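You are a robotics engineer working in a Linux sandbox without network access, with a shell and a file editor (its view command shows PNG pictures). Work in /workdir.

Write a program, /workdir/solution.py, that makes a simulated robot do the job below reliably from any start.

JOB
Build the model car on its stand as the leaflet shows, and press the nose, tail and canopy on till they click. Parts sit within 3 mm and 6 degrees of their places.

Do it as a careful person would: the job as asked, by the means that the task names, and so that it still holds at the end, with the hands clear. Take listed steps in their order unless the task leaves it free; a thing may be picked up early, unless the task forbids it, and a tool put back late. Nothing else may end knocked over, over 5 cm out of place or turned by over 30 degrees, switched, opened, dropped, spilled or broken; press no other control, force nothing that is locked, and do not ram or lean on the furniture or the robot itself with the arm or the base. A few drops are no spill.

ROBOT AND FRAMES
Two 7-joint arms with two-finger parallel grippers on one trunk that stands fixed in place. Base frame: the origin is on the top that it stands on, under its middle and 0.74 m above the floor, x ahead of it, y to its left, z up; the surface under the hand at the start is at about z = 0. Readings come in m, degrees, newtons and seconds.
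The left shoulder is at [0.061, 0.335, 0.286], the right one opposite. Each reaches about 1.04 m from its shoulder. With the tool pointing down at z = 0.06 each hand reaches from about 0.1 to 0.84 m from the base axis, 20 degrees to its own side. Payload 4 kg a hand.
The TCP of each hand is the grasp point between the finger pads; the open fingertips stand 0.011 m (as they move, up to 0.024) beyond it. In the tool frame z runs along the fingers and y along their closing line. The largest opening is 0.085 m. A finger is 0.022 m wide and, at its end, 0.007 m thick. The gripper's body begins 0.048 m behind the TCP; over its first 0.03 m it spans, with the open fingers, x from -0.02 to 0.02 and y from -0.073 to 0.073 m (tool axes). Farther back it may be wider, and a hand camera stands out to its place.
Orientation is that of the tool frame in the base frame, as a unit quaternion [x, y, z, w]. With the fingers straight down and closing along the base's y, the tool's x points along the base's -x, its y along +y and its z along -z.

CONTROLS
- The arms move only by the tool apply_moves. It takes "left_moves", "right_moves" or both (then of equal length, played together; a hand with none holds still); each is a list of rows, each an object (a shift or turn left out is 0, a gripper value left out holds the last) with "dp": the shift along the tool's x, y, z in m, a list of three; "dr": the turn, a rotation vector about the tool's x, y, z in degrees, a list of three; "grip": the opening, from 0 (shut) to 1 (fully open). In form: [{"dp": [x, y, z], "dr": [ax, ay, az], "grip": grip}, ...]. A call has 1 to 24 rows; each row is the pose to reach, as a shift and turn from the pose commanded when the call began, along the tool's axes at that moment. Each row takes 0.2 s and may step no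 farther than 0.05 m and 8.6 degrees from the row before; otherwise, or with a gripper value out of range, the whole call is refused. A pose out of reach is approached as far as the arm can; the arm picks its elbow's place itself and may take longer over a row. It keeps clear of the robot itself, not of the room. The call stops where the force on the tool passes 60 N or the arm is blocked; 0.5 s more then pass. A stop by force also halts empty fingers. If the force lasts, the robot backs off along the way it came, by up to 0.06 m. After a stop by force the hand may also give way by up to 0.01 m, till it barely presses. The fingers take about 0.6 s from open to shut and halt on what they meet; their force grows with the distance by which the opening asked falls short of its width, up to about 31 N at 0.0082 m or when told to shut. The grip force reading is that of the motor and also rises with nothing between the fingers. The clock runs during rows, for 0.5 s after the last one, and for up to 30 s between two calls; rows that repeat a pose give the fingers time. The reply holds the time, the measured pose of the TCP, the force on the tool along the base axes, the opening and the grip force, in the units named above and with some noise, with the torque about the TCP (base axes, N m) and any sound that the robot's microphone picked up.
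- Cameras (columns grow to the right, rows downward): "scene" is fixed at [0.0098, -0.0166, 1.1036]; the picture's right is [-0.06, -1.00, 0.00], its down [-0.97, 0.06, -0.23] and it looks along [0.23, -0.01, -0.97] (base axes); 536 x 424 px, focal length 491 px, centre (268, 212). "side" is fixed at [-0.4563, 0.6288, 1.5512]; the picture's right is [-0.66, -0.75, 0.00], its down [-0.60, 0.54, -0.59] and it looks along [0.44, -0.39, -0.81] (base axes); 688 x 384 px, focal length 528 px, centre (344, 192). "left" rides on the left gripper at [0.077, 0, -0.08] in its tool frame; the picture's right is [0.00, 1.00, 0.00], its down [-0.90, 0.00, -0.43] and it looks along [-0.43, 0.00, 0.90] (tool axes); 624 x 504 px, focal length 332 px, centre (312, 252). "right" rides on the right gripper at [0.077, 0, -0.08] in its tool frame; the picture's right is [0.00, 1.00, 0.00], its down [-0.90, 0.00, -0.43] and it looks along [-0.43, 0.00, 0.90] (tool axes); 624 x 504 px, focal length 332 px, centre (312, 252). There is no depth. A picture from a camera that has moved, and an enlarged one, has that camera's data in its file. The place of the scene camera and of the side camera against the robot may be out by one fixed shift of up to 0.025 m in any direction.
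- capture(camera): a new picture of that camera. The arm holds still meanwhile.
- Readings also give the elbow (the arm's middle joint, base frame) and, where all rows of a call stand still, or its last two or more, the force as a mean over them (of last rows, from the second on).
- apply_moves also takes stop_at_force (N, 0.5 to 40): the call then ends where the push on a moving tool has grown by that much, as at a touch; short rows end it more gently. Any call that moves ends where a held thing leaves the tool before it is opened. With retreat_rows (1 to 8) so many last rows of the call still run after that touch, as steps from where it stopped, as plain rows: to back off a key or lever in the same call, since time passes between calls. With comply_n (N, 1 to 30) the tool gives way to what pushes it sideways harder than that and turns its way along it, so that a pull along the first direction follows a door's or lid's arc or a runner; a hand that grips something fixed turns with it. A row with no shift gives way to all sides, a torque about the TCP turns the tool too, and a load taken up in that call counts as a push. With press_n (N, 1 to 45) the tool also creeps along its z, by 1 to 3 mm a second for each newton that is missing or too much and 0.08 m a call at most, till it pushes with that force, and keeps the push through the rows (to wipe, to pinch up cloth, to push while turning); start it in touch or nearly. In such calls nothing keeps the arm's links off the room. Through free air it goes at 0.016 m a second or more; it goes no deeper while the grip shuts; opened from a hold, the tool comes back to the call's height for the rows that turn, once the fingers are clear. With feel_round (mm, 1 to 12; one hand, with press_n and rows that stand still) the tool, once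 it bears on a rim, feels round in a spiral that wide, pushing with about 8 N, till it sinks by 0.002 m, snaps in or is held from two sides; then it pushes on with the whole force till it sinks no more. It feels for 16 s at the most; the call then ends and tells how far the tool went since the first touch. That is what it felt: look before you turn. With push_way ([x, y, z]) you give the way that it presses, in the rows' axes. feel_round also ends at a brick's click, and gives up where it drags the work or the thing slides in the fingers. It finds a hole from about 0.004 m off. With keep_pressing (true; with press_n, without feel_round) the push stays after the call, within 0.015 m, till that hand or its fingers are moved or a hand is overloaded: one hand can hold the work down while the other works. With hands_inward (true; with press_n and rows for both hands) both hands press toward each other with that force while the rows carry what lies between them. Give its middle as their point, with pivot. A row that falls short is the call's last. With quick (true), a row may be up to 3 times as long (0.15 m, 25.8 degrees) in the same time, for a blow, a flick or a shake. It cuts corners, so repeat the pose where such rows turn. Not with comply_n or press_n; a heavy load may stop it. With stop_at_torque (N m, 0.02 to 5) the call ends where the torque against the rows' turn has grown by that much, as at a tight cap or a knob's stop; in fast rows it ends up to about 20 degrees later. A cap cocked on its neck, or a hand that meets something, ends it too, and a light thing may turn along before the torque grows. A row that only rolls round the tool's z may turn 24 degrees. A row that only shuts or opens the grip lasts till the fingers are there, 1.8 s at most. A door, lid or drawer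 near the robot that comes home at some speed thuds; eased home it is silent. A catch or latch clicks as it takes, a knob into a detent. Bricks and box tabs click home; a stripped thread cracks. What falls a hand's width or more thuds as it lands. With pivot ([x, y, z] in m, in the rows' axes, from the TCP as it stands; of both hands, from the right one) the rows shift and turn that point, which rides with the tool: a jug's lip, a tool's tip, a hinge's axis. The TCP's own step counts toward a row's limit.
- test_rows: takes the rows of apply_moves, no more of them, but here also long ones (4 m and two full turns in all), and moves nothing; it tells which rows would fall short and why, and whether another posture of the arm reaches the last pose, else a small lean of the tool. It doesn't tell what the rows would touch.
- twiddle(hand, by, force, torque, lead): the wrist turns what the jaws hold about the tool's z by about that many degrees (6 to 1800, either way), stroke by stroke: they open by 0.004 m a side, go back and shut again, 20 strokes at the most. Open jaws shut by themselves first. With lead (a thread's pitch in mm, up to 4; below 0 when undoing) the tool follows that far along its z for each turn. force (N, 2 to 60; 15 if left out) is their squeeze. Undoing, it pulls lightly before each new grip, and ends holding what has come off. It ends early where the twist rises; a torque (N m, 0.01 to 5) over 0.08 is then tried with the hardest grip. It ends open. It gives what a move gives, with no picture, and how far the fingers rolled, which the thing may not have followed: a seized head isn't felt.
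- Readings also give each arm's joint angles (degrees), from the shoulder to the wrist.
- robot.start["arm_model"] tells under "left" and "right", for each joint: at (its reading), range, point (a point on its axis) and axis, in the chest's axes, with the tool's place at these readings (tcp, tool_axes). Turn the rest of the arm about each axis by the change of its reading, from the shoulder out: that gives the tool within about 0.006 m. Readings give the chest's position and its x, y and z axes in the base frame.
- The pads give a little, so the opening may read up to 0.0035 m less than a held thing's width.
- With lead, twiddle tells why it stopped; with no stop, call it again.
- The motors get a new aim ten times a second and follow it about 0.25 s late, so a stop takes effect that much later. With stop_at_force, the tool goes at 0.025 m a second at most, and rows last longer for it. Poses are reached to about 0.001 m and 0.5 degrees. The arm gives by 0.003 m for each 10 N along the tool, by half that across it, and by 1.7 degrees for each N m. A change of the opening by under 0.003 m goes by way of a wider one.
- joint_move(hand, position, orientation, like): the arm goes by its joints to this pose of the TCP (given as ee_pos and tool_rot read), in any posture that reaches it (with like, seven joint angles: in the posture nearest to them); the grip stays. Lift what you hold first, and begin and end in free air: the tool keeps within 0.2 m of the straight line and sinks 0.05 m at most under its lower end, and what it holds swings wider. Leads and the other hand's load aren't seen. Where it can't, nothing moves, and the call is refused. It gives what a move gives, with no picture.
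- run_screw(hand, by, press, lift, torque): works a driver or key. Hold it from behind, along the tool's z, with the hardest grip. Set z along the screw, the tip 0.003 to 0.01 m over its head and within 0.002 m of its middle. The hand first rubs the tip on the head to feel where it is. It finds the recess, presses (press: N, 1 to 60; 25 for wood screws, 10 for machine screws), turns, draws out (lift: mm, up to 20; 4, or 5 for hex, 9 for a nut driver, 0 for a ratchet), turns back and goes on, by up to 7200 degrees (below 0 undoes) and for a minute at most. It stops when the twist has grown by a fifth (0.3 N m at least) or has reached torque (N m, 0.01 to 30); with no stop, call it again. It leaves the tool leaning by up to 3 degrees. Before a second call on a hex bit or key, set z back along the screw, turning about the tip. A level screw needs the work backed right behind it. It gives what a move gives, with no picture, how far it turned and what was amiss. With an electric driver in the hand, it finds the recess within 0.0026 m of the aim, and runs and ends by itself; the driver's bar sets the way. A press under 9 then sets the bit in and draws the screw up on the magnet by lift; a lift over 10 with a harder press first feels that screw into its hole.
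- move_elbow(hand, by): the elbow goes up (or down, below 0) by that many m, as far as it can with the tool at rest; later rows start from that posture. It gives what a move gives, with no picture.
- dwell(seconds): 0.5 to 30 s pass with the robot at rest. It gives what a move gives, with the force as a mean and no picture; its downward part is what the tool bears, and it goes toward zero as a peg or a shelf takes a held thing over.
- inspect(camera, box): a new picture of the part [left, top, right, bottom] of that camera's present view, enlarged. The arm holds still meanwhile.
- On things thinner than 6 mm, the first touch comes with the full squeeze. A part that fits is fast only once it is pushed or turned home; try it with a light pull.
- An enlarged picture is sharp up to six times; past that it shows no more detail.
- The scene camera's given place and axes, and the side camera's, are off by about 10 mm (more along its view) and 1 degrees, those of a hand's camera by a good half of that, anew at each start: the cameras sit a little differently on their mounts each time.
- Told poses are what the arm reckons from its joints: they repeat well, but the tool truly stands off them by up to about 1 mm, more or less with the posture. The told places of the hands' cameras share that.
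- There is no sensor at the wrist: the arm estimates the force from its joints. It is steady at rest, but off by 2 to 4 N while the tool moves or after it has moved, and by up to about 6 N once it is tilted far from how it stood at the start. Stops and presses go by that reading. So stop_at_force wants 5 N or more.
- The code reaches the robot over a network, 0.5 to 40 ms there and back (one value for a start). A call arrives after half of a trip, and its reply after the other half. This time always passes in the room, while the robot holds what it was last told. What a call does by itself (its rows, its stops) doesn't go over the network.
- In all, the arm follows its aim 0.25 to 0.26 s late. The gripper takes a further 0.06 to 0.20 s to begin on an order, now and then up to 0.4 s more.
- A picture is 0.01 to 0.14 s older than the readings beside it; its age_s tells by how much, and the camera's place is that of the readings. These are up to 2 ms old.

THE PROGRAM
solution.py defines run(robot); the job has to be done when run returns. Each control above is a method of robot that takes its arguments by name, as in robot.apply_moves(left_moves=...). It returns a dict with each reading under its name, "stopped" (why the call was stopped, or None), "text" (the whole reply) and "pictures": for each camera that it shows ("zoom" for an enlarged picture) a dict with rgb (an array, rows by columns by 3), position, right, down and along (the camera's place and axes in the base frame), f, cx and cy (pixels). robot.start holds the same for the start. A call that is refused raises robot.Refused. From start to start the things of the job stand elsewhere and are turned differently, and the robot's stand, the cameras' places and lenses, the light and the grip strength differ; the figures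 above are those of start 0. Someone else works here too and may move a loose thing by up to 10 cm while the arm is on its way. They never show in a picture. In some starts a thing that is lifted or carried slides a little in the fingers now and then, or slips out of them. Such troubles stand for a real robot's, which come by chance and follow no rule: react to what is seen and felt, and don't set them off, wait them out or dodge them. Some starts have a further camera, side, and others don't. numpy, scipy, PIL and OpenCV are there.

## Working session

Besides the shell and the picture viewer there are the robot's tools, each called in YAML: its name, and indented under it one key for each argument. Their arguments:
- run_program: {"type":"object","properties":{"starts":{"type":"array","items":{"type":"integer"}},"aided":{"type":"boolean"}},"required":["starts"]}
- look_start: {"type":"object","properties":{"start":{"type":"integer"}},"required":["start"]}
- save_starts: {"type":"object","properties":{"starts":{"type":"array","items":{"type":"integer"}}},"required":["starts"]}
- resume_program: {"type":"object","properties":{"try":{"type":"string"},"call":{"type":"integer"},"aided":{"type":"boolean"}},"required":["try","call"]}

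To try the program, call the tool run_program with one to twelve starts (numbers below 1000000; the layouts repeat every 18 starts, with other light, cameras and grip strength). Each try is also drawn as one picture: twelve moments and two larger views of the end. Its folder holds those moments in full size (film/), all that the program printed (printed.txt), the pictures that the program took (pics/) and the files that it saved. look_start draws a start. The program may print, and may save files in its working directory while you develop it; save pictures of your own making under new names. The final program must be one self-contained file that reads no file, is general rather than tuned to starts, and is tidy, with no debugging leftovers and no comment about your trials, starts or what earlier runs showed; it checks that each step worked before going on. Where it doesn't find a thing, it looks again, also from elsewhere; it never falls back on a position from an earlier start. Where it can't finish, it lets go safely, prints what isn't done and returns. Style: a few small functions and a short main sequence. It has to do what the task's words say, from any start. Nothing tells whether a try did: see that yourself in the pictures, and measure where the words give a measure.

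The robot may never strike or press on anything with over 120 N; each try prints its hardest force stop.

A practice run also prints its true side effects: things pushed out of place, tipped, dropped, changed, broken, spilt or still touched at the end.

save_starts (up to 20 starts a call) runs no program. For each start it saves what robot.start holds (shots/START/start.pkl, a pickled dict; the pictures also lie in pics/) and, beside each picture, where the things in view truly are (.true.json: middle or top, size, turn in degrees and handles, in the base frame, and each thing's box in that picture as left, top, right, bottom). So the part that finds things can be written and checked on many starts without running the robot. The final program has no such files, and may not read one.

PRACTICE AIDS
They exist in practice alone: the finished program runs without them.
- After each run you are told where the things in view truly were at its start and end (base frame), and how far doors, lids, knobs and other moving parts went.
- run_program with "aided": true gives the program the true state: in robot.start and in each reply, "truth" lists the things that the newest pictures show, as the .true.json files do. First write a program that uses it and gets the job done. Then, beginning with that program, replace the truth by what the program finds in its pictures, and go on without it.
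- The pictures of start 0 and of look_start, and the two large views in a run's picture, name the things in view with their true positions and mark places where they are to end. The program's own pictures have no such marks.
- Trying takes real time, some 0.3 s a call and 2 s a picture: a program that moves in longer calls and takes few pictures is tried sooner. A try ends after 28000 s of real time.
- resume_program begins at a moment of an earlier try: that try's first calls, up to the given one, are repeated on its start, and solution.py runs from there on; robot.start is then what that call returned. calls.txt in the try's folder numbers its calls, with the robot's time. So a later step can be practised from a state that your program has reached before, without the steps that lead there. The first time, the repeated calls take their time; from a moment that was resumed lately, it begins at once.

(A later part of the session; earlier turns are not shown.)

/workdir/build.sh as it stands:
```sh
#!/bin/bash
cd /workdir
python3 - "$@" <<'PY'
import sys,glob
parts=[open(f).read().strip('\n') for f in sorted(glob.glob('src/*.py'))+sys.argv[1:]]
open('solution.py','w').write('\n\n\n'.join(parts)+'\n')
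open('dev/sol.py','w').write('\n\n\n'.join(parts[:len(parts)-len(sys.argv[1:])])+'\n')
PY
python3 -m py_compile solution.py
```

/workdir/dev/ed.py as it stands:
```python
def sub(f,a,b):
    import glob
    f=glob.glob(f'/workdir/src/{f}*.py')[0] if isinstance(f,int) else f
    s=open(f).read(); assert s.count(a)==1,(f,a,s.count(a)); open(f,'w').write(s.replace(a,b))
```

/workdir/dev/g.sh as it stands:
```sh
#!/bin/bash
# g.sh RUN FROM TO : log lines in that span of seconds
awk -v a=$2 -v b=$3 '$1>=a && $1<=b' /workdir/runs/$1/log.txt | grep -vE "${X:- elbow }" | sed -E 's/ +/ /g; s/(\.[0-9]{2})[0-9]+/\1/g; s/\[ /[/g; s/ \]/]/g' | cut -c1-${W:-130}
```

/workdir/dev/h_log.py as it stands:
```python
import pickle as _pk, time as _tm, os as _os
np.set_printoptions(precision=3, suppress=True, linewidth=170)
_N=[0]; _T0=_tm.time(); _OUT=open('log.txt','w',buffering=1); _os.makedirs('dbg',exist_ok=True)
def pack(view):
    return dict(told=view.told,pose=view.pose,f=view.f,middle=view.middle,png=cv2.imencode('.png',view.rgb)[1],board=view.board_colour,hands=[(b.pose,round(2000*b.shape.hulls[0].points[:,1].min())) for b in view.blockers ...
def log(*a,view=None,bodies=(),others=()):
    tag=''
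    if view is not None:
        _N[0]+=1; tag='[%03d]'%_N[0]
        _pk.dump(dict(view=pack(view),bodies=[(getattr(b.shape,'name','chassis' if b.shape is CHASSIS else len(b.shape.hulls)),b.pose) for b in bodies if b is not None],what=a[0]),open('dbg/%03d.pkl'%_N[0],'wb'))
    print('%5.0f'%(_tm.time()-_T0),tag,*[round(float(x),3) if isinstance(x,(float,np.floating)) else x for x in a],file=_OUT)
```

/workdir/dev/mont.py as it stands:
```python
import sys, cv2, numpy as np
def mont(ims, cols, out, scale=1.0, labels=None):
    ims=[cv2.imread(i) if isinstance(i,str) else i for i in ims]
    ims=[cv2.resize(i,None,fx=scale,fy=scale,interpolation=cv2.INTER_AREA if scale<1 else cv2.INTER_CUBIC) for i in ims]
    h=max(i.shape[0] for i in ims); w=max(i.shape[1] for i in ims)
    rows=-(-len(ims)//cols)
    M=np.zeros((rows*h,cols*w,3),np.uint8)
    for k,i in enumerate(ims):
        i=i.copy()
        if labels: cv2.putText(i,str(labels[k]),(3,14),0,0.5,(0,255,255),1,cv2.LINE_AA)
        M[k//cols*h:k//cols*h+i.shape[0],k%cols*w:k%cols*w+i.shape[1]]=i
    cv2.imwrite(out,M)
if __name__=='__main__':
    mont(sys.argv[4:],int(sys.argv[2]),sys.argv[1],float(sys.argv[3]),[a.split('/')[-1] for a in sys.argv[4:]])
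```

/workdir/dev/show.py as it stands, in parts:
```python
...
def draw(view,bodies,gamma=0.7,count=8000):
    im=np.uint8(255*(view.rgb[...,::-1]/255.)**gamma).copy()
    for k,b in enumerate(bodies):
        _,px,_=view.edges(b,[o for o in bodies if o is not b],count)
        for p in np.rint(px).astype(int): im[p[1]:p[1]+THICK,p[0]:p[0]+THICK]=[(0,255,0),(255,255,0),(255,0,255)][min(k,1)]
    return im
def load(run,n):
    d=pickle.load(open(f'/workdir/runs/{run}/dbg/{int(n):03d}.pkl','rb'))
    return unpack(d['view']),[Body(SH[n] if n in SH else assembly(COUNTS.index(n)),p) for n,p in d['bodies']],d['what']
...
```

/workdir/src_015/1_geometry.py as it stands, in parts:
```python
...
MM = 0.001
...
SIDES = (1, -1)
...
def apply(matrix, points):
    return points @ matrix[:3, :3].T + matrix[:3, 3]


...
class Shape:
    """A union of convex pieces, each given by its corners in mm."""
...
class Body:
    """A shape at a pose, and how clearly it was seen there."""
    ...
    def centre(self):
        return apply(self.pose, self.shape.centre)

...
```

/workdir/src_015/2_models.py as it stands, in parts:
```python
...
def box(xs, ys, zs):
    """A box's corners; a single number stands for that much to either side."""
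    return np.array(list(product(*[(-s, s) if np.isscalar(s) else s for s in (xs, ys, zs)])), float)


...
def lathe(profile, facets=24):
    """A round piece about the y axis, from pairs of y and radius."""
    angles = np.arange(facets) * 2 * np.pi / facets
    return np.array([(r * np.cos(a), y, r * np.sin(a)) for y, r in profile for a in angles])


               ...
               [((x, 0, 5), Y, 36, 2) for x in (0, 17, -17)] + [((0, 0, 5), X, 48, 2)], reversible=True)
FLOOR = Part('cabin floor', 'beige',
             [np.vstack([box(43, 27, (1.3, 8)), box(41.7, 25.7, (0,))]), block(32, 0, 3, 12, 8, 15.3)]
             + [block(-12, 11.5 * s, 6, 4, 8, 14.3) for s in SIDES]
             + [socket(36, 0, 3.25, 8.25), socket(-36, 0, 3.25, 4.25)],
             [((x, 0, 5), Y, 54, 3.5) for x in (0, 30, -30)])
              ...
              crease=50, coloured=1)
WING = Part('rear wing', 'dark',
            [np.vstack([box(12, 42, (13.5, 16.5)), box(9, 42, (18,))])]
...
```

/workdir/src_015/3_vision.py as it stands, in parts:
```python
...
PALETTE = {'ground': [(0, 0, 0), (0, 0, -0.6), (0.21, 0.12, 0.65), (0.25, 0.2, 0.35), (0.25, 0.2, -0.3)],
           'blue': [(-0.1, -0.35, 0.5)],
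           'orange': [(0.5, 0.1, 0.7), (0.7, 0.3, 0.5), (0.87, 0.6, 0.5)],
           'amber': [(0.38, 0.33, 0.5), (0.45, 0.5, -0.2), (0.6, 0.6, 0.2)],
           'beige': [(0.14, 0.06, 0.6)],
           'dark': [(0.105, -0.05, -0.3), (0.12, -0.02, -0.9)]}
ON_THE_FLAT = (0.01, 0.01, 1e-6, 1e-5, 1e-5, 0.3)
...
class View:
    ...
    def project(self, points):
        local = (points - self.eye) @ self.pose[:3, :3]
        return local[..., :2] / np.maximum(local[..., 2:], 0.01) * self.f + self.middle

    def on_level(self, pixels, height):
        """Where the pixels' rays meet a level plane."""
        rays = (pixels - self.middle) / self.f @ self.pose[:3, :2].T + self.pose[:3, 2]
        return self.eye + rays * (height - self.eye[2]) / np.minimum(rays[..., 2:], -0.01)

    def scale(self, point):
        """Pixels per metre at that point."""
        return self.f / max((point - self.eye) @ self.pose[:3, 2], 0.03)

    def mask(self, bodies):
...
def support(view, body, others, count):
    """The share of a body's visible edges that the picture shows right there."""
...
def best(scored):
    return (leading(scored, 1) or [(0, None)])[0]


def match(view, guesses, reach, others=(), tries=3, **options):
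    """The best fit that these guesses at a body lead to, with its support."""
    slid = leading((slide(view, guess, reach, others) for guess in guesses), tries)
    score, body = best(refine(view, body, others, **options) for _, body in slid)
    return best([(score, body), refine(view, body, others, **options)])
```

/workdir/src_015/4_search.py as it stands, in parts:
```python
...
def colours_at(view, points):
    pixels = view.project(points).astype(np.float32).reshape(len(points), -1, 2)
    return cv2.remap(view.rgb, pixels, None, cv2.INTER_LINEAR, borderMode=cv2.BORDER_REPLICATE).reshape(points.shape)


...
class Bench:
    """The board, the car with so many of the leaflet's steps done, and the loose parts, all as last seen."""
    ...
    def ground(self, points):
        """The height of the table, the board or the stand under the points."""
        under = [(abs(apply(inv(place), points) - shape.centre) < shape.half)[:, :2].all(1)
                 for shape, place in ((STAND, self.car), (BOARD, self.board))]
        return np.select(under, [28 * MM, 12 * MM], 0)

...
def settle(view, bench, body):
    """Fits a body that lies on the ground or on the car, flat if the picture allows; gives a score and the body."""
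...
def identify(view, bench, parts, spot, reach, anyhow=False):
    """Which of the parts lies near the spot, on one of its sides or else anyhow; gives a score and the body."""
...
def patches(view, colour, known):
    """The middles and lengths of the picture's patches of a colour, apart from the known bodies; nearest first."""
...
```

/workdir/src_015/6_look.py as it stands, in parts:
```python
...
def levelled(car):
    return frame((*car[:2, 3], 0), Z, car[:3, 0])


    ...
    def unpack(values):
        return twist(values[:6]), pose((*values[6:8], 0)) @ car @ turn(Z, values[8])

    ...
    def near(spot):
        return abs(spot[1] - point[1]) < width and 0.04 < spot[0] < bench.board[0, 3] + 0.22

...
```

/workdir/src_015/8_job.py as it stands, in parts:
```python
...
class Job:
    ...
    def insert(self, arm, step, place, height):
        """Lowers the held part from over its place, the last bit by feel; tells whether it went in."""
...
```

```bash
cd /workdir && OMP_NUM_THREADS=1 python3 dev/show.py 015_start1 3 0.95 87 89 91 015_start4:50 015_start5:51 015_start5:53; dev/g.sh 015_start5 272 313 | cut -c1-140; dev/g.sh 015_start4 255 277; dev/g.sh 015_start2 1370 1395
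```

```text
 272 PLAN battery block left 2.12 0.03 [0.00 0. -1.] 0 184.8
 281 [048] before pick 0.86 [0.52 0.43 0.] [-0. 0. -0.17]
 284 gripped 0.03 0.03 38.6 [-1.4 1.7 0.1] [-0.12 -0.11 0.16]
 287 stopped left stopped in row 7 (left hand): the held thing left the tool; the commanded pose is now the measured one [0.4 0.5 
 287 SETBACK the battery block slipped out of the fingers
 292 [049] survey [0.36 0.12 0.] None
 293 [050] found battery block 0.70 [0.46 0.12 0.01] [-0. -0. 1.]
 294 PLAN battery block left 2.12 0.03 [0.00 0. -1.] 0 207.0
 298 [051] before pick 0.82 [0.63 0.24 0.] [0. -0. -0.02]
 303 gripped 0.0 0.03 28.8 [-0.4 2.8 6.4] [1.41 1.06 4.15]
 306 SETBACK the battery block was not caught
 311 [052] survey [0.36 0.12 0.] None
 312 [053] found battery block 0.71 [0.46 0.12 0.01] [0. 0. 1.]
 313 PLAN battery block right 2.12 0.03 [0.00 0. -1.] 0 74.0
 256 [049] mounted wheel set 0.78 [-0.13 -0.12 -0.03] [-0.01 0. -0.31] 0.84 [-0.31 -0.12 -0.45]
 257 PLAN battery block left 2.12 0.03 [0.00 0. -1.] 0 181.2
 260 [050] before pick 0.91 [0.25 0.43 0.] [-0. 0. -0.00]
 265 gripped 0.0 0.03 17.6 [0.1 -1.9 6.5] [-0.45 -0.30 2.31]
 271 SETBACK the battery block was not caught
 275 [051] survey [0.30 -0.09 0.] None
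 276 [052] found battery block 0.78 [0.09 -0.11 0.00] [-0. 0. 1.]
 276 PLAN battery block left 3.85 0.03 [0.26 0. -0.96] 0 201.7
 1370 [205] mounted seat 0.94 [-0.64 -0.36 0.04] [-0.01 -0.04 -0.64] 0.94 [-0.33 -0.19 0.69]
 1371 PLAN dashboard right 5.83 0.01 [0. 0. -1.] 0 1065.6
 1376 [206] before pick 0.85 [0.93 -0.08 0.] [-0. 0. -0.03]
 1380 gripped 0.0 0.01 26.9 [0.2 0.5 -0.2] [0.05 -0.48 0.27]
 1383 SETBACK the dashboard was not caught
 1391 [207] survey [0.30 0.18 0.] None
 1394 [208] found dashboard 0.75 [0.12 0.23 0.01] [0. -0. 1.]
 1394 PLAN dashboard left 3.38 0.04 [-0.49 0. -0.86] 0 1091.4
```

View /workdir/v/a.png

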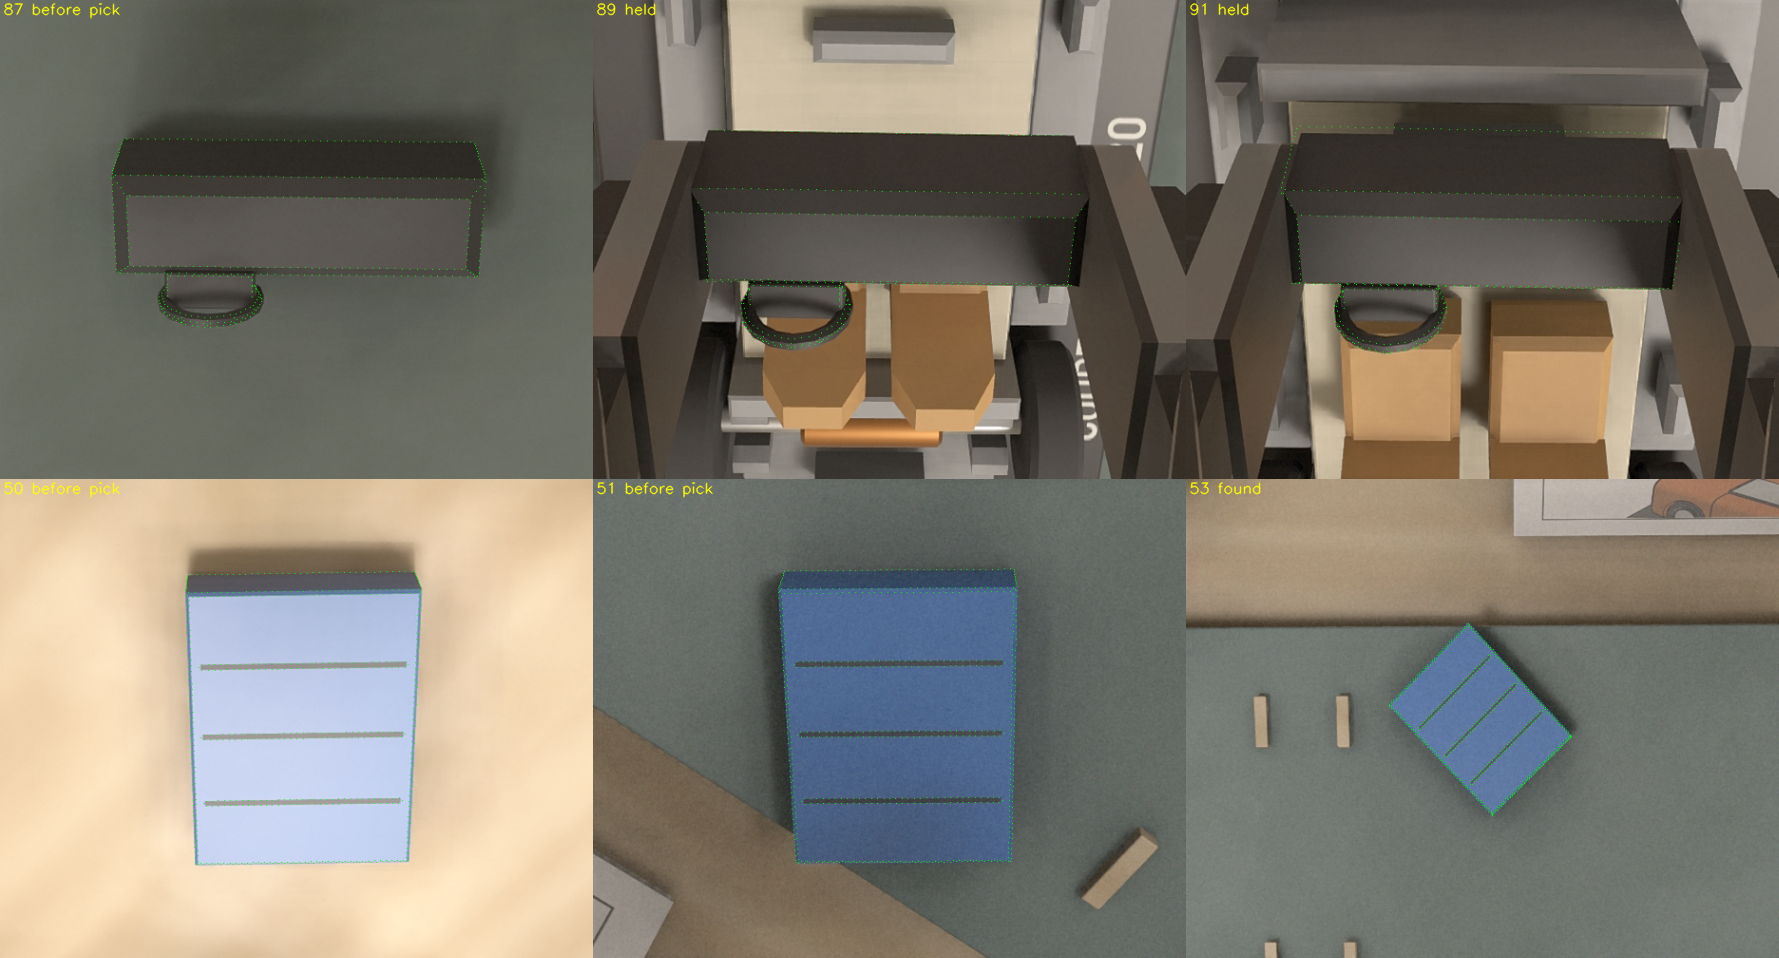

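```bash
cd /workdir && sed -i 's/| cut -c1-/| sed -E "s\/stopped in row [0-9]+ .(left|right) hand.: \/\/; s\/the force on the tool changed[^[]*\/touch \/; s\/; the commanded[^[]*\/ \/" | cut -c1-/' dev/g.sh; X=" elbow | car 0|survey|gripped" W=110 dev/g.sh 015_start4 555 1045 | grep -vE "found .* 0\.[0-3][0-9]? \["
```

```text
 555 PLAN side panel right 1.41 0.01 [0.00 0. -1.] 0 454.4
 564 [102] before pick 0.78 [0.3 0.25 -0.] [-0. 0. 0.07]
 573 [103] held 0.95 [-0.26 -0.20 -0.37] [-0.16 0.05 -0.11]
 575 stopped right the held thing left the tool [-0.2 0. -1.7] [0.33 -0.05 0.14]
 575 SETBACK the side panel slipped out of the fingers
 602 [105] found side panel 0.62 [0.31 -0.03 0.02] [0.08 -0.99 0.00]
 604 PLAN side panel left 4.84 0.01 [0.50 0. -0.86] 0 485.3
 622 [106] before pick 0.89 [0.56 0.41 0.11] [-0.08 0.27 0.13]
 634 [107] held 0.87 [-0.96 0.97 0.40] [2.99 0.46 -1.87]
 639 [108] held 0.90 [-1.04 0.37 0.43] [0.11 0.01 -0.06]
 647 [110] held 0.90 [0.11 0.04 0.18] [-0.05 -0.08 0.07]
 652 lowered 7.0 [0.22 0.16 7.30] [-0.3 -2.8 0.4]
 658 [113] mounted side panel 0.91 [0.44 0.7 0.03] [-0.04 0.03 0.27] 0.88 [0.34 1.51 0.59]
 663 PLAN side panel left 2.85 0.03 [0. 1. 0.] 1 531.6
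 678 [114] before pick 0.74 [0.50 0.05 -5.05] [0.44 -0.00 5.02]
 690 [115] held 0.97 [-0.09 -0.38 1.06] [0.96 -0.22 0.04]
 698 [116] held 0.99 [-0.07 2.83 1.23] [-0.42 -0.16 0.14]
 713 [117] held 1.00 [-0.27 -0.32 0.03] [0.00 -0.12 0.19]
 714 SET DOWN [0.36 0.07 0.03] [0. 0. 1.]
 720 [118] held 1.01 [0.95 0.36 -0.44] [-0.12 -0.07 -0.13]
 724 stopped right touch [-0.3 -1.6 0.8] [0.39 0.06 0.04]
 730 PLAN side panel left 1.41 0.01 [0.00 0. -1.] 0 576.1
 741 [119] before pick 0.19 [-3.91 -12.68 -4.25] [-0.22 -0.01 -85.68]
 741 SETBACK the side panel is no longer there
 754 [121] found side panel 0.77 [0.35 0.04 0.02] [-0.01 -0.99 -0.10]
 757 PLAN side panel right 2.81 0.03 [0. 1. 0.] 1 594.7
 767 [122] before pick 0.61 [0.40 0.75 -0.05] [5.54 -0.08 -0.93]
 776 [123] held 0.99 [-0.64 0.56 0.49] [0.07 -0.07 -0.33]
 784 [124] held 0.99 [-0.59 -0.44 0.05] [-0.79 1.08 179.87]
 784 SETBACK the hands would meet
 793 SET DOWN [0.36 0.07 0.02] [0. -1. 0.]
 801 [125] held 1.02 [0.22 -0.37 -0.18] [0.28 0.27 0.14]
 805 stopped right touch [-0.6 -0.6 0.] [0.37 0.06 0.04]
 812 PLAN side panel right 2.85 0.03 [0. 1. 0.] 1 658.0
 817 [126] before pick 0.78 [-2.23 -1.83 -3.77] [0.10 -0.43 -0.02]
 825 [127] held 1.00 [0.67 -0.07 -2.18] [-9.55 0.12 0.31]
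 829 stopped right the held thing left the tool [0.8 -0.4 -0.4] [0.35 0.03 0.13]
 829 SETBACK the side panel slipped out of the fingers
 841 [129] found side panel 0.63 [0.33 0.06 0.02] [0.00 -0.99 0.13]
 843 PLAN side panel right 3.52 0.03 [0. 1. 0.] 1 683.3
 855 [130] before pick 0.76 [0.60 -0.47 0.70] [-5.22 -0.02 -0.04]
 864 [131] held 0.97 [0.07 0.31 0.46] [-2.37 0.14 -0.01]
 871 [132] held 0.97 [0.00 -0.80 0.28] [0. 6.65 179.83]
 871 SETBACK the hands would meet
 881 SET DOWN [0.39 0.07 0.02] [0. -1. 0.]
 885 [133] held 1.02 [0.20 0.56 -0.22] [-0.27 0.03 -0.05]
 889 stopped right touch [0.2 -1.3 1.6] [0.38 0.08 0.04]
 893 PLAN side panel right 2.81 0.03 [0. 1. 0.] 1 737.0
 900 [134] before pick 0.88 [0.53 0.42 -0.39] [3.97 0.15 -2.90]
 906 [135] held 1.02 [-0.06 -0.63 0.11] [0.52 -0.01 0.12]
 913 [136] held 1.02 [-0.38 0.28 0.02] [0.39 -0.30 0.04]
 931 [137] held 0.80 [-0.61 2.92 0.03] [-0.52 -0.07 -0.62]
 934 SET DOWN [0.39 0.01 0.03] [0. 0. 1.]
 941 [138] held 1.00 [0.88 -5.45 -1.86] [0.07 -0.14 0.82]
 944 stopped left touch [0.5 -2. 1.7] [0.42 -0.00 0.06]
 944 SETBACK the side panel slipped out of the fingers
 946 swing [42.87 32.84 0. 91.41 0.82 55.44 -13.25] [4.9 55.4 -82.3 85. -124.5 -86.8 123.6]
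 959 [140] found side panel 0.86 [0.39 -0.00 0.02] [0. 1. 0.]
 962 PLAN side panel right 2.63 0.03 [0. -1. 0.] 1 779.1
 972 [141] before pick 0.97 [0.12 -0.11 -0.3] [-0.08 0. -180.]
 972 SETBACK the side panel lies otherwise
 975 PLAN side panel right 2.85 0.03 [0. 1. 0.] 1 821.2
 983 [142] before pick 0.62 [0.40 -0.14 1.07] [-0.04 0.01 -0.35]
 992 [143] held 1.03 [-0.47 0.37 1.02] [-0.05 -0.33 0.07]
 1000 [144] held 1.02 [-0.22 -0.48 0.05] [-0.11 -0.23 0.03]
 1018 wide [0.08 -0.56 0.63] [0.34 -0.72 0.25] [0.00 0.00 -1.] [-82.5 35.3 -49.4 80.7 26.6 75.9 32.]
 1019 [145] held 0.79 [0.16 1.82 1.] [-0.28 0.04 -0.15]
 1020 SET DOWN [0.30 0.01 0.03] [0. 0. 1.]
 1026 stopped left the held thing left the tool [-0.5 -1.7 1.8] [0.28 -0.01 0.08]
 1026 SETBACK the side panel slipped out of the fingers
 1042 [147] found side panel 0.85 [0.28 -0.01 0.03] [-0. 0. 1.]
 1042 PLAN side panel left 1.41 0.01 [0.00 0. -1.] 0 873.8
```

```bash
cd /workdir && OMP_NUM_THREADS=1 python3 dev/show.py 015_start4 4 0.7 114 117 118 119 122 123 124 138
```

```text
(no output)
```

View /workdir/v/a.png

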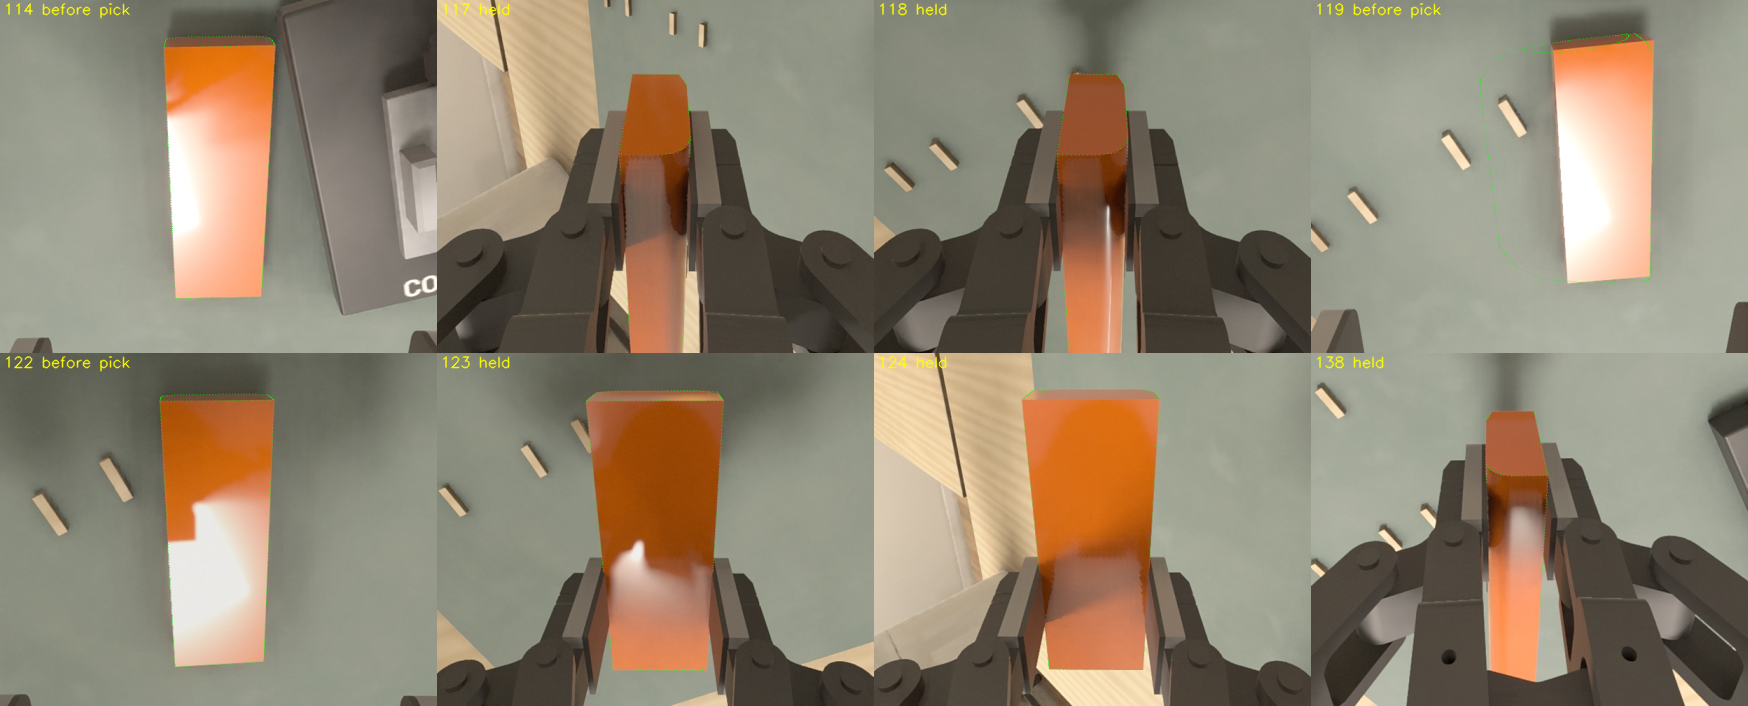

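```bash
cd /workdir && cat > /tmp/t5.py <<'E'
import sys; sys.path.insert(0,'/workdir/dev')
from show import *
def carof(R):
    for f in sorted(glob.glob(f'/workdir/runs/{R}/dbg/*.pkl')):
        d=pickle.load(open(f,'rb'))
        if d['what']=='car': return levelled(d['bodies'][0][1])
if __name__=='__main__':
  for R,n in (('015_start8',144),('015_start8',91),('015_start4',120),('015_start5',49),('015_start1',106),('014_start15',50)):
    v,_,w=load(R,n); car=carof(R)
    g=cv2.GaussianBlur(np.float32(v.rgb),(0,0),0.6); m=np.uint8(g[...,0]>1.25*cv2.medianBlur(v.rgb[...,0],21))
    k,_,st,c=cv2.connectedComponentsWithStats(m); P=apply(inv(car),v.on_level(c[1:],0.015))/MM
    ok=(st[1:,4]>12)&(st[1:,4]<120)&(P[:,0]<-200)&(P[:,0]>-390)&(P[:,1]>0)&(P[:,1]<180)
    print(R,w,sorted(map(tuple,np.round(P[ok,:2]).astype(int).tolist())))
E
OMP_NUM_THREADS=1 python3 /tmp/t5.py
```

```text
015_start8 survey [(-368, 160), (-367, 80), (-340, 79), (-340, 160), (-292, 80), (-292, 161), (-265, 80), (-265, 159)]
015_start8 survey [(-368, 80), (-368, 160), (-341, 80), (-341, 160), (-293, 80), (-293, 160), (-266, 80), (-266, 160), (-206, 24)]
015_start4 survey [(-369, 81), (-369, 160), (-342, 80), (-342, 160), (-294, 160), (-293, 80), (-277, 6), (-267, 80), (-267, 160), (-237, 91), (-211, 80)]
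015_start5 survey [(-368, 80), (-368, 160), (-341, 79), (-341, 160), (-293, 79), (-293, 160), (-266, 79), (-266, 159)]
015_start1 survey [(-369, 79), (-342, 79), (-342, 159), (-294, 79), (-294, 160), (-267, 79), (-267, 159)]
014_start15 survey [(-369, 79), (-369, 160), (-363, 37), (-342, 80), (-342, 160), (-334, 41), (-294, 80), (-294, 160), (-267, 80), (-267, 160), (-245, 133)]
```

```bash
cd /workdir && cp /tmp/t5.py dev/t_chock.py && cat > /tmp/t6.py <<'E'
import sys; sys.path.insert(0,'/workdir/dev')
from t_chock import *
ims=[]
for R,n,c in (('015_start5',51,(-266.5,160)),('015_start4',119,(-266.5,80)),('015_start4',118,(-293.5,80)),('015_start4',122,(-293.5,80))):
    v,_,w=load(R,n); car=carof(R); res=[]
    for h in (2,3,4,5,6,8):
        S=Shape([box(2,8,(12,12+h))+(*c,0)]); s,b=match(v,[Body(S,car)],0.003,slack=ON_THE_FLAT); res.append((s,b)); 
    print([round(s,2) for s,b in res]); b=best(res)[1]; p=np.int32(v.project(b.centre)); im=cv2.copyMakeBorder(draw(v,[b]),60,60,60,60,0)[p[1]:p[1]+120,p[0]:p[0]+120]; ims.append(cv2.resize(im,None,fx=3,fy=3))
mont(ims,4,'/workdir/v/a.png',1,['']*4)
E
OMP_NUM_THREADS=1 python3 /tmp/t6.py
cat > dev/t_col.py <<'E'
from t_chock import *
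import collections
def ref(v,car):
    P=apply(car,np.array([(x*s,y,12) for x in range(130,260,5) for y in range(-90,120,5) for s in SIDES])*MM); px=v.project(P); ok=((px>0)&(px<v.size)).all(1)
    c=colours_at(v,P[ok])+8.; return np.median(c/c[:,1:2],axis=0)*np.median(c[:,1])-8
def refs(R):
    car=carof(R); out={}
    for f in sorted(glob.glob(f'/workdir/runs/{R}/dbg/*.pkl')):
        d=pickle.load(open(f,'rb'))
        if d['what']=='survey' and tuple(d['view']['board']) not in out: out[tuple(d['view']['board'])]=ref(unpack(d['view']),car)
    return out
if __name__=='__main__':
  data=[]
  for run in sorted(glob.glob('/workdir/runs/01[3-9]*')+glob.glob('/workdir/runs/0[2-9]*')):
    R=os.path.basename(run); rf=refs(R); car=carof(R); B=Bench(car)
    for f in sorted(glob.glob(f'{run}/dbg/*.pkl'))[:260]:
        d=pickle.load(open(f,'rb'))
        if d['what'] not in('found','before pick'): continue
        v=unpack(d['view']); b=Body(SH[d['bodies'][0][0]],d['bodies'][0][1])
        if support(v,b,(),600)<0.68: continue
        c=rf[tuple(d['view']['board'])]; sm=cv2.GaussianBlur(np.float32(v.rgb),(0,0),1.2)
        m=cv2.erode(np.uint8(v.mask([Body(b.shape.coloured,b.pose)])),None,iterations=2)>0
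        al=np.uint8(v.mask([b])); near=(cv2.dilate(al,None,iterations=round(8*MM*v.scale(b.centre)))>0)&~(cv2.dilate(al,None,iterations=4)>0)&~v.mask([B.built,*v.blockers])
        if m.sum()<50 or near.sum()<50: continue
        rng=np.random.default_rng(0); data.append((R,f[-7:-4],b.shape.name,b.shape.colour,c,rng.choice(sm[m],200),rng.choice(sm[near],200),B.ground(b.centre[None])[0]))
  pickle.dump(data,open('/workdir/dev/col.pkl','wb')); print(len(data))
E
cd dev; OMP_NUM_THREADS=1 python3 t_col.py
```

```text
[np.float64(0.68), np.float64(0.97), np.float64(0.66), np.float64(0.81), np.float64(0.6), np.float64(0.53)]
[np.float64(0.61), np.float64(0.6), np.float64(0.6), np.float64(0.6), np.float64(0.6), np.float64(0.76)]
[np.float64(0.65), np.float64(0.72), np.float64(0.6), np.float64(0.57), np.float64(0.63), np.float64(0.58)]
[np.float64(0.6), np.float64(0.82), np.float64(0.63), np.float64(0.6), np.float64(0.56), np.float64(0.58)]
597
```

View /workdir/v/a.png

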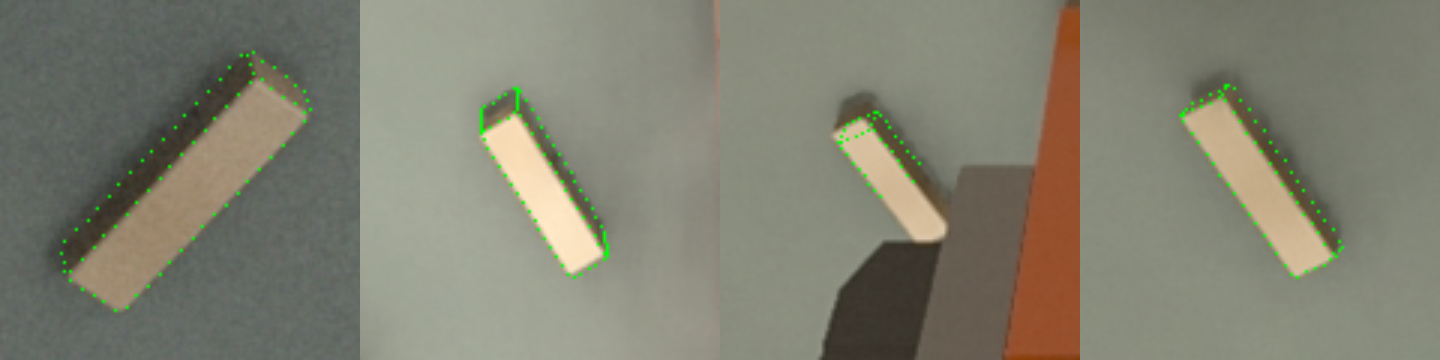

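```bash
cd /workdir && cat > dev/t_pal.py <<'E'
from show import *
data=pickle.load(open('/workdir/dev/col.pkl','rb'))
def feat(px,c): L=np.log((px+8)/(c+8)); return np.column_stack([L[:,0]-L[:,1],L[:,1]-L[:,2],L.max(1)])
def cls(F,P,w=0.02): return np.array(list(P))[np.argmin([np.min([((F-s)**2)@(1,1,w) for s in sh],axis=0) for sh in P.values()],axis=0)]
def report(P,w=0.02,worst=0):
    for name in dict.fromkeys(d[2] for d in data):
        D=[d for d in data if d[2]==name]; col=D[0][3]
        ins=np.array([np.mean(cls(feat(d[5],d[4]),P,w)==col) for d in D]); out=np.array([np.mean(cls(feat(d[6],d[4]),P,w)==col) for d in D])
        print(name.ljust(14),len(D),'in',np.percentile(ins,[0,5,25,50]).round(2),'out',np.percentile(out,[50,75,95,100]).round(2))
        if worst and col in('dark','beige','blue'):
            for i in np.argsort(ins)[:worst]: d=D[i]; print('     in',d[0],d[1],round(ins[i],2),np.median(feat(d[5],d[4]),0).round(2),np.median(d[5],0).round(),d[7])
            for i in np.argsort(-out)[:worst*(col=='beige')]: d=D[i]; print('    out',d[0],d[1],round(out[i],2),np.median(feat(d[6],d[4]),0).round(2),np.median(d[6],0).round(),np.median(feat(d[5],d[4]),0).round(2),np.median(d[5],0).round())
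if __name__=='__main__':
    report(PALETTE,worst=3)
    for nm in ('dashboard','rear wing','cabin floor'):
        print(nm,np.percentile([np.median(feat(d[5],d[4]),0) for d in data if d[2]==nm],[0,10,50,90,100],axis=0).T.round(2).tolist())
    for g in (0,0.012): print('ground',g,np.percentile([np.median(feat(d[6],d[4]),0) for d in data if d[7]==g],[0,10,50,90,100],axis=0).T.round(2).tolist())
E
cd dev; OMP_NUM_THREADS=1 python3 t_pal.py
```

```text
side panel     123 in [0.46 0.7  0.88 0.96] out [0. 0. 0. 0.]
nose           65 in [0.62 0.84 0.92 0.96] out [0.  0.  0.  0.2]
seat           84 in [0.94 0.98 1.   1.  ] out [0.   0.   0.   0.04]
tail           43 in [0.7  0.86 0.93 0.96] out [0.   0.   0.03 0.1 ]
canopy         39 in [0.76 0.9  1.   1.  ] out [0. 0. 0. 0.]
rear wing      48 in [0.86 0.99 1.   1.  ] out [0.   0.   0.03 0.21]
     in 013_start17 012 0.86 [ 0.19  0.07 -0.49] [47. 43. 38.] 0.0
     in 014_start16 145 0.96 [ 0.1  -0.06 -0.46] [57. 56. 53.] 0.0
     in 013_start10 163 0.98 [ 0.11 -0.05 -0.44] [52. 51. 52.] 0.012
wheel set      73 in [0.72 0.76 0.88 0.93] out [0.   0.   0.   0.01]
cabin floor    47 in [0.36 0.71 0.84 0.9 ] out [0.   0.   0.03 0.1 ]
     in 015_start8 102 0.36 [ 0.13 -0.08  0.62] [255. 255. 254.] 0.012
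     in 015_start2 148 0.7 [0.14 0.05 0.84] [250. 245. 219.] 0.0
     in 015_start2 177 0.71 [0.13 0.06 0.8 ] [238. 232. 206.] 0.0
    out 014_start7 035 0.1 [0.19 0.09 0.61] [192. 173. 145.] [0.1  0.02 0.82] [237. 237. 217.]
    out 015_start2 148 0.05 [0.2 0.1 0.6] [194. 177. 150.] [0.14 0.05 0.84] [250. 245. 219.]
    out 014_start16 035 0.03 [0.01 0.   0.2 ] [113. 127. 116.] [0.13 0.05 0.91] [241. 238. 205.]
battery block  36 in [0.55 0.9  0.96 0.98] out [0. 0. 0. 0.]
     in 014_start7 008 0.55 [-0.12 -0.36 -0.04] [61. 85. 82.] 0.0
     in 014_start6 048 0.9 [-0.26 -0.47  0.31] [ 63.  88. 129.] 0.0
     in 015_start4 050 0.9 [-0.05 -0.31  0.74] [175. 192. 231.] 0.0
dashboard      39 in [0.8  0.84 0.96 0.98] out [0. 0. 0. 0.]
     in 013_start17 100 0.8 [ 0.11 -0.04 -0.38] [53. 54. 55.] 0.0
     in 015_start5 028 0.82 [ 0.1  -0.05 -0.01] [74. 71. 70.] 0.0
     in 013_start0 086 0.84 [ 0.11 -0.06 -0.02] [94. 94. 93.] 0.0
dashboard [[0.1, 0.1, 0.11, 0.11, 0.15], [-0.07, -0.06, -0.05, -0.04, 0.02], [-0.78, -0.59, -0.33, -0.02, 0.18]]
rear wing [[0.1, 0.1, 0.1, 0.11, 0.19], [-0.06, -0.06, -0.06, -0.05, 0.07], [-0.61, -0.53, -0.38, -0.17, 0.02]]
cabin floor [[0.05, 0.12, 0.14, 0.15, 0.15], [-0.08, 0.03, 0.07, 0.08, 0.09], [0.49, 0.6, 0.77, 0.88, 0.96]]
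ground 0 [[0.01, 0.2, 0.22, 0.24, 0.26], [0.0, 0.11, 0.14, 0.18, 0.21], [-0.4, -0.01, 0.45, 0.65, 0.78]]
ground 0.012 [[-0.01, -0.0, 0.01, 0.06, 0.25], [-0.01, -0.01, 0.0, 0.04, 0.19], [-0.52, -0.26, -0.11, 0.04, 0.65]]
```

```bash
cd /workdir && PYTHONPATH=dev python3 - <<'E'
from ed import sub
sub(3,'''        """For each colour of the palette, the pixels that are nearest to it."""
        smooth = cv2.GaussianBlur(np.float32(self.rgb), (0, 0), 1.2)
        red, green, blue = cv2.split(np.log((smooth + 8) / np.float32(self.board_colour + 8)))
        light = np.max([red, green, blue], axis=0)
        nearest = np.argmin([np.min([(red - green - a) ** 2 + (green - blue - b) ** 2 + 0.02 * (light - c) ** 2
                                     for a, b, c in shades], axis=0) for shades in PALETTE.values()], axis=0)
        return {colour: nearest == index for index, colour in enumerate(PALETTE)}
''','''        """For each colour of the palette, the pixels that are nearest to it. What is burnt out counts as beige."""
        smooth, board = cv2.GaussianBlur(np.float32(self.rgb), (0, 0), 1.2), np.float32(self.board_colour)
        (red, green, blue), full = cv2.split(np.log((smooth + 8) / (board + 8))), np.log((255 + 8) / (board + 8))
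        light = np.max([red, green, blue], axis=0)

        def distance(a, b, c):
            return ((red - np.minimum(green + a, full[0])) ** 2 + (green - np.minimum(blue + b, full[1])) ** 2
                    + 0.02 * (light - c) ** 2)

        nearest = np.argmin([np.min([distance(*shade) for shade in shades], axis=0) for shades in PALETTE.values()], axis=0)
        nearest[(smooth > (251, 251, 230)).all(2)] = list(PALETTE).index('beige')
        return {colour: nearest == index for index, colour in enumerate(PALETTE)}
''')
sub(3,"'beige': [(0.14, 0.06, 0.6)]","'beige': [(0.14, 0.06, 0.7)]")
sub(3,"(0.21, 0.12, 0.65)","(0.21, 0.12, 0.6)")
sub(6,'''    board = np.array([(x * side, y, 12) for x in range(140, 180, 4) for y in range(-90, 120, 4) for side in SIDES])
    arm.board_colour = np.median(colours_at(overview, apply(car, board * MM)), axis=0)
    arm.mount, car = unpack(solved.x)
''','''    arm.board_colour, (arm.mount, car) = board_colour(overview, car), unpack(solved.x)
''')
sub(4,'''def find_stand(view):''','''def board_colour(view, car):
    """The colour of the board on both sides of the stand, whatever parts lie about on it."""
    points = np.array([(x * side, y, 12) for x in range(130, 260, 4) for y in range(-90, 120, 4) for side in SIDES])
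    colours = np.log(colours_at(view, apply(car, points * MM)) + 1.0)
    return np.exp(np.median(colours - colours[:, 1:2], axis=0) + np.median(colours[:, 1])) - 1


def find_stand(view):''')
sub(2,'''STAND = Shape(''','''CHOCKS = Shape([box(3, 9, (12, 17)) + (x, y, 0) for x in (-368, -341, -293, -266) for y in (80, 160)])
STAND = Shape(''')
sub(7,"for body in (bench.built, *bench.loose) if","for body in (Body(CHOCKS, bench.board), bench.built, *bench.loose) if")
E
./build.sh dev/h_log.py; grep -E "found cabin floor 0.[5-9]" -B6 runs/015_start2/log.txt runs/015_start11/log.txt runs/014_start6/log.txt | grep -E "survey|floor 0.[5-9]" | sed -E 's/ +/ /g' | cut -c1-110
```

```text
runs/015_start2/log.txt- 1095 [144] survey [0.324 0.235 0. ] None
runs/015_start2/log.txt: 1104 [148] found cabin floor 0.786 [0.152 0.403 0.008] [ 0. -0. 1.]
runs/015_start11/log.txt- 204 [029] survey [0.324 0.405 0. ] None
runs/015_start11/log.txt: 207 [031] found cabin floor 0.919 [0.379 0.456 0.008] [0. 0. 1.]
runs/015_start11/log.txt- 323 [059] survey [0.364 0.342 0. ] None
runs/015_start11/log.txt: 326 [060] found cabin floor 0.683 [0.382 0.424 0.017] [-0.186 -0.036 0.982]
runs/014_start6/log.txt- 140 [024] survey [0.324 0.135 0. ] None
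runs/014_start6/log.txt: 161 [027] found cabin floor 0.717 [0.145 0.059 0.014] [-0.093 0.08 0.992]
runs/014_start6/log.txt- 313 [057] survey [0.304 0.074 0. ] None
runs/014_start6/log.txt: 315 [058] found cabin floor 0.845 [0.091 0.063 0.008] [ 0. -0. 1.]
```

```bash
cd /workdir && cat > dev/t_over.py <<'E'
from t_col import *
ims=[]
for R,n,m in (('015_start2',144,148),('015_start11',29,31),('014_start6',57,58)):
    car=carof(R); rf=refs(R); B=Bench(car); out=[]
    for target in (190,215,230,240,248,255,265):
        v,_,_=load(R,n); c,(b,),_=load(R,m); bc=rf[tuple(v.board_colour)]
        ring=b.centre+0.07*lathe([(0,1)])[:,[0,2,1]]; g=target/np.percentile(colours_at(v,ring)[:,1],70)
        for w in (v,c): w.rgb=np.uint8(np.clip(w.rgb*g,0,255)); w.board_colour=bc*g
        ps=[p for p in patches(v,'beige',[B.built]) if norm((p[0]-b.centre)[:2])<0.04]
        s=identify(c,B,[FLOOR],ps[0][0],0.008+0.15*ps[0][1])[0] if ps else 0
        out.append('%d: n%d %.2f (%.2f)'%(target,len(ps),s,settle(c,B,b)[0]))
        if target in(240,255):
            p=np.int32(v.project(b.centre)); im=v.rgb[...,::-1].copy(); im2=im.copy(); im2[v.colours['beige']]=(255,0,0)
            ims+=[cv2.copyMakeBorder(i,90,90,90,90,0)[p[1]:p[1]+180,p[0]:p[0]+180] for i in (im,im2)]
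    print(R,' | '.join(out))
mont(ims,6,'/workdir/v/a.png',1.2,['']*len(ims))
E
cd dev; OMP_NUM_THREADS=1 python3 t_over.py; cat > /tmp/t7.py <<'E'
import sys; sys.path.insert(0,'/workdir/dev')
from t_col import *
for run in sorted(glob.glob('/workdir/runs/01[3-9]*')):
    R=os.path.basename(run); car=carof(R); o=[]
    for f in sorted(glob.glob(f'{run}/dbg/*.pkl'))[:160]:
        d=pickle.load(open(f,'rb'))
        if d['what']=='survey' and d['view']['pose'][1,3]>car[1,3]+0.05 and len(o)<2:
            v=unpack(d['view']); P=apply(car,np.array([(-440,y,0) for y in range(-100,150,10)]+[(x,-135,0) for x in range(-300,0,10)])*MM); o.append(int(np.percentile(colours_at(v,P)[:,1],80)))
    print(R[-7:],o,end='; ')
E
OMP_NUM_THREADS=1 python3 /tmp/t7.py
```

```text
015_start2 190: n1 0.75 (0.75) | 215: n1 0.80 (0.80) | 230: n1 0.79 (0.79) | 240: n1 0.75 (0.75) | 248: n0 0.00 (0.72) | 255: n0 0.00 (0.70) | 265: n0 0.00 (0.67)
015_start11 190: n1 0.90 (0.90) | 215: n1 0.79 (0.79) | 230: n1 0.86 (0.86) | 240: n1 0.88 (0.88) | 248: n1 0.88 (0.88) | 255: n1 0.86 (0.86) | 265: n1 0.86 (0.86)
014_start6 190: n1 0.67 (0.67) | 215: n2 0.81 (0.81) | 230: n1 0.83 (0.83) | 240: n1 0.83 (0.83) | 248: n1 0.81 (0.81) | 255: n1 0.80 (0.80) | 265: n1 0.79 (0.79)
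_start0 [172, 150]; start10 [204, 217]; start12 [188, 177]; start17 [131, 129]; start14 [173, 184]; start15 [166, 152]; start16 [182, 179]; _start6 [188, 198]; _start7 [196, 216]; _start9 [170, 194]; _start1 [145, 136]; start11 [172, 191]; start15 [147, 164]; _start2 [203, 200]; _start4 [223, 185]; _start5 [141, 142]; _start8 [255, 255]; 
```

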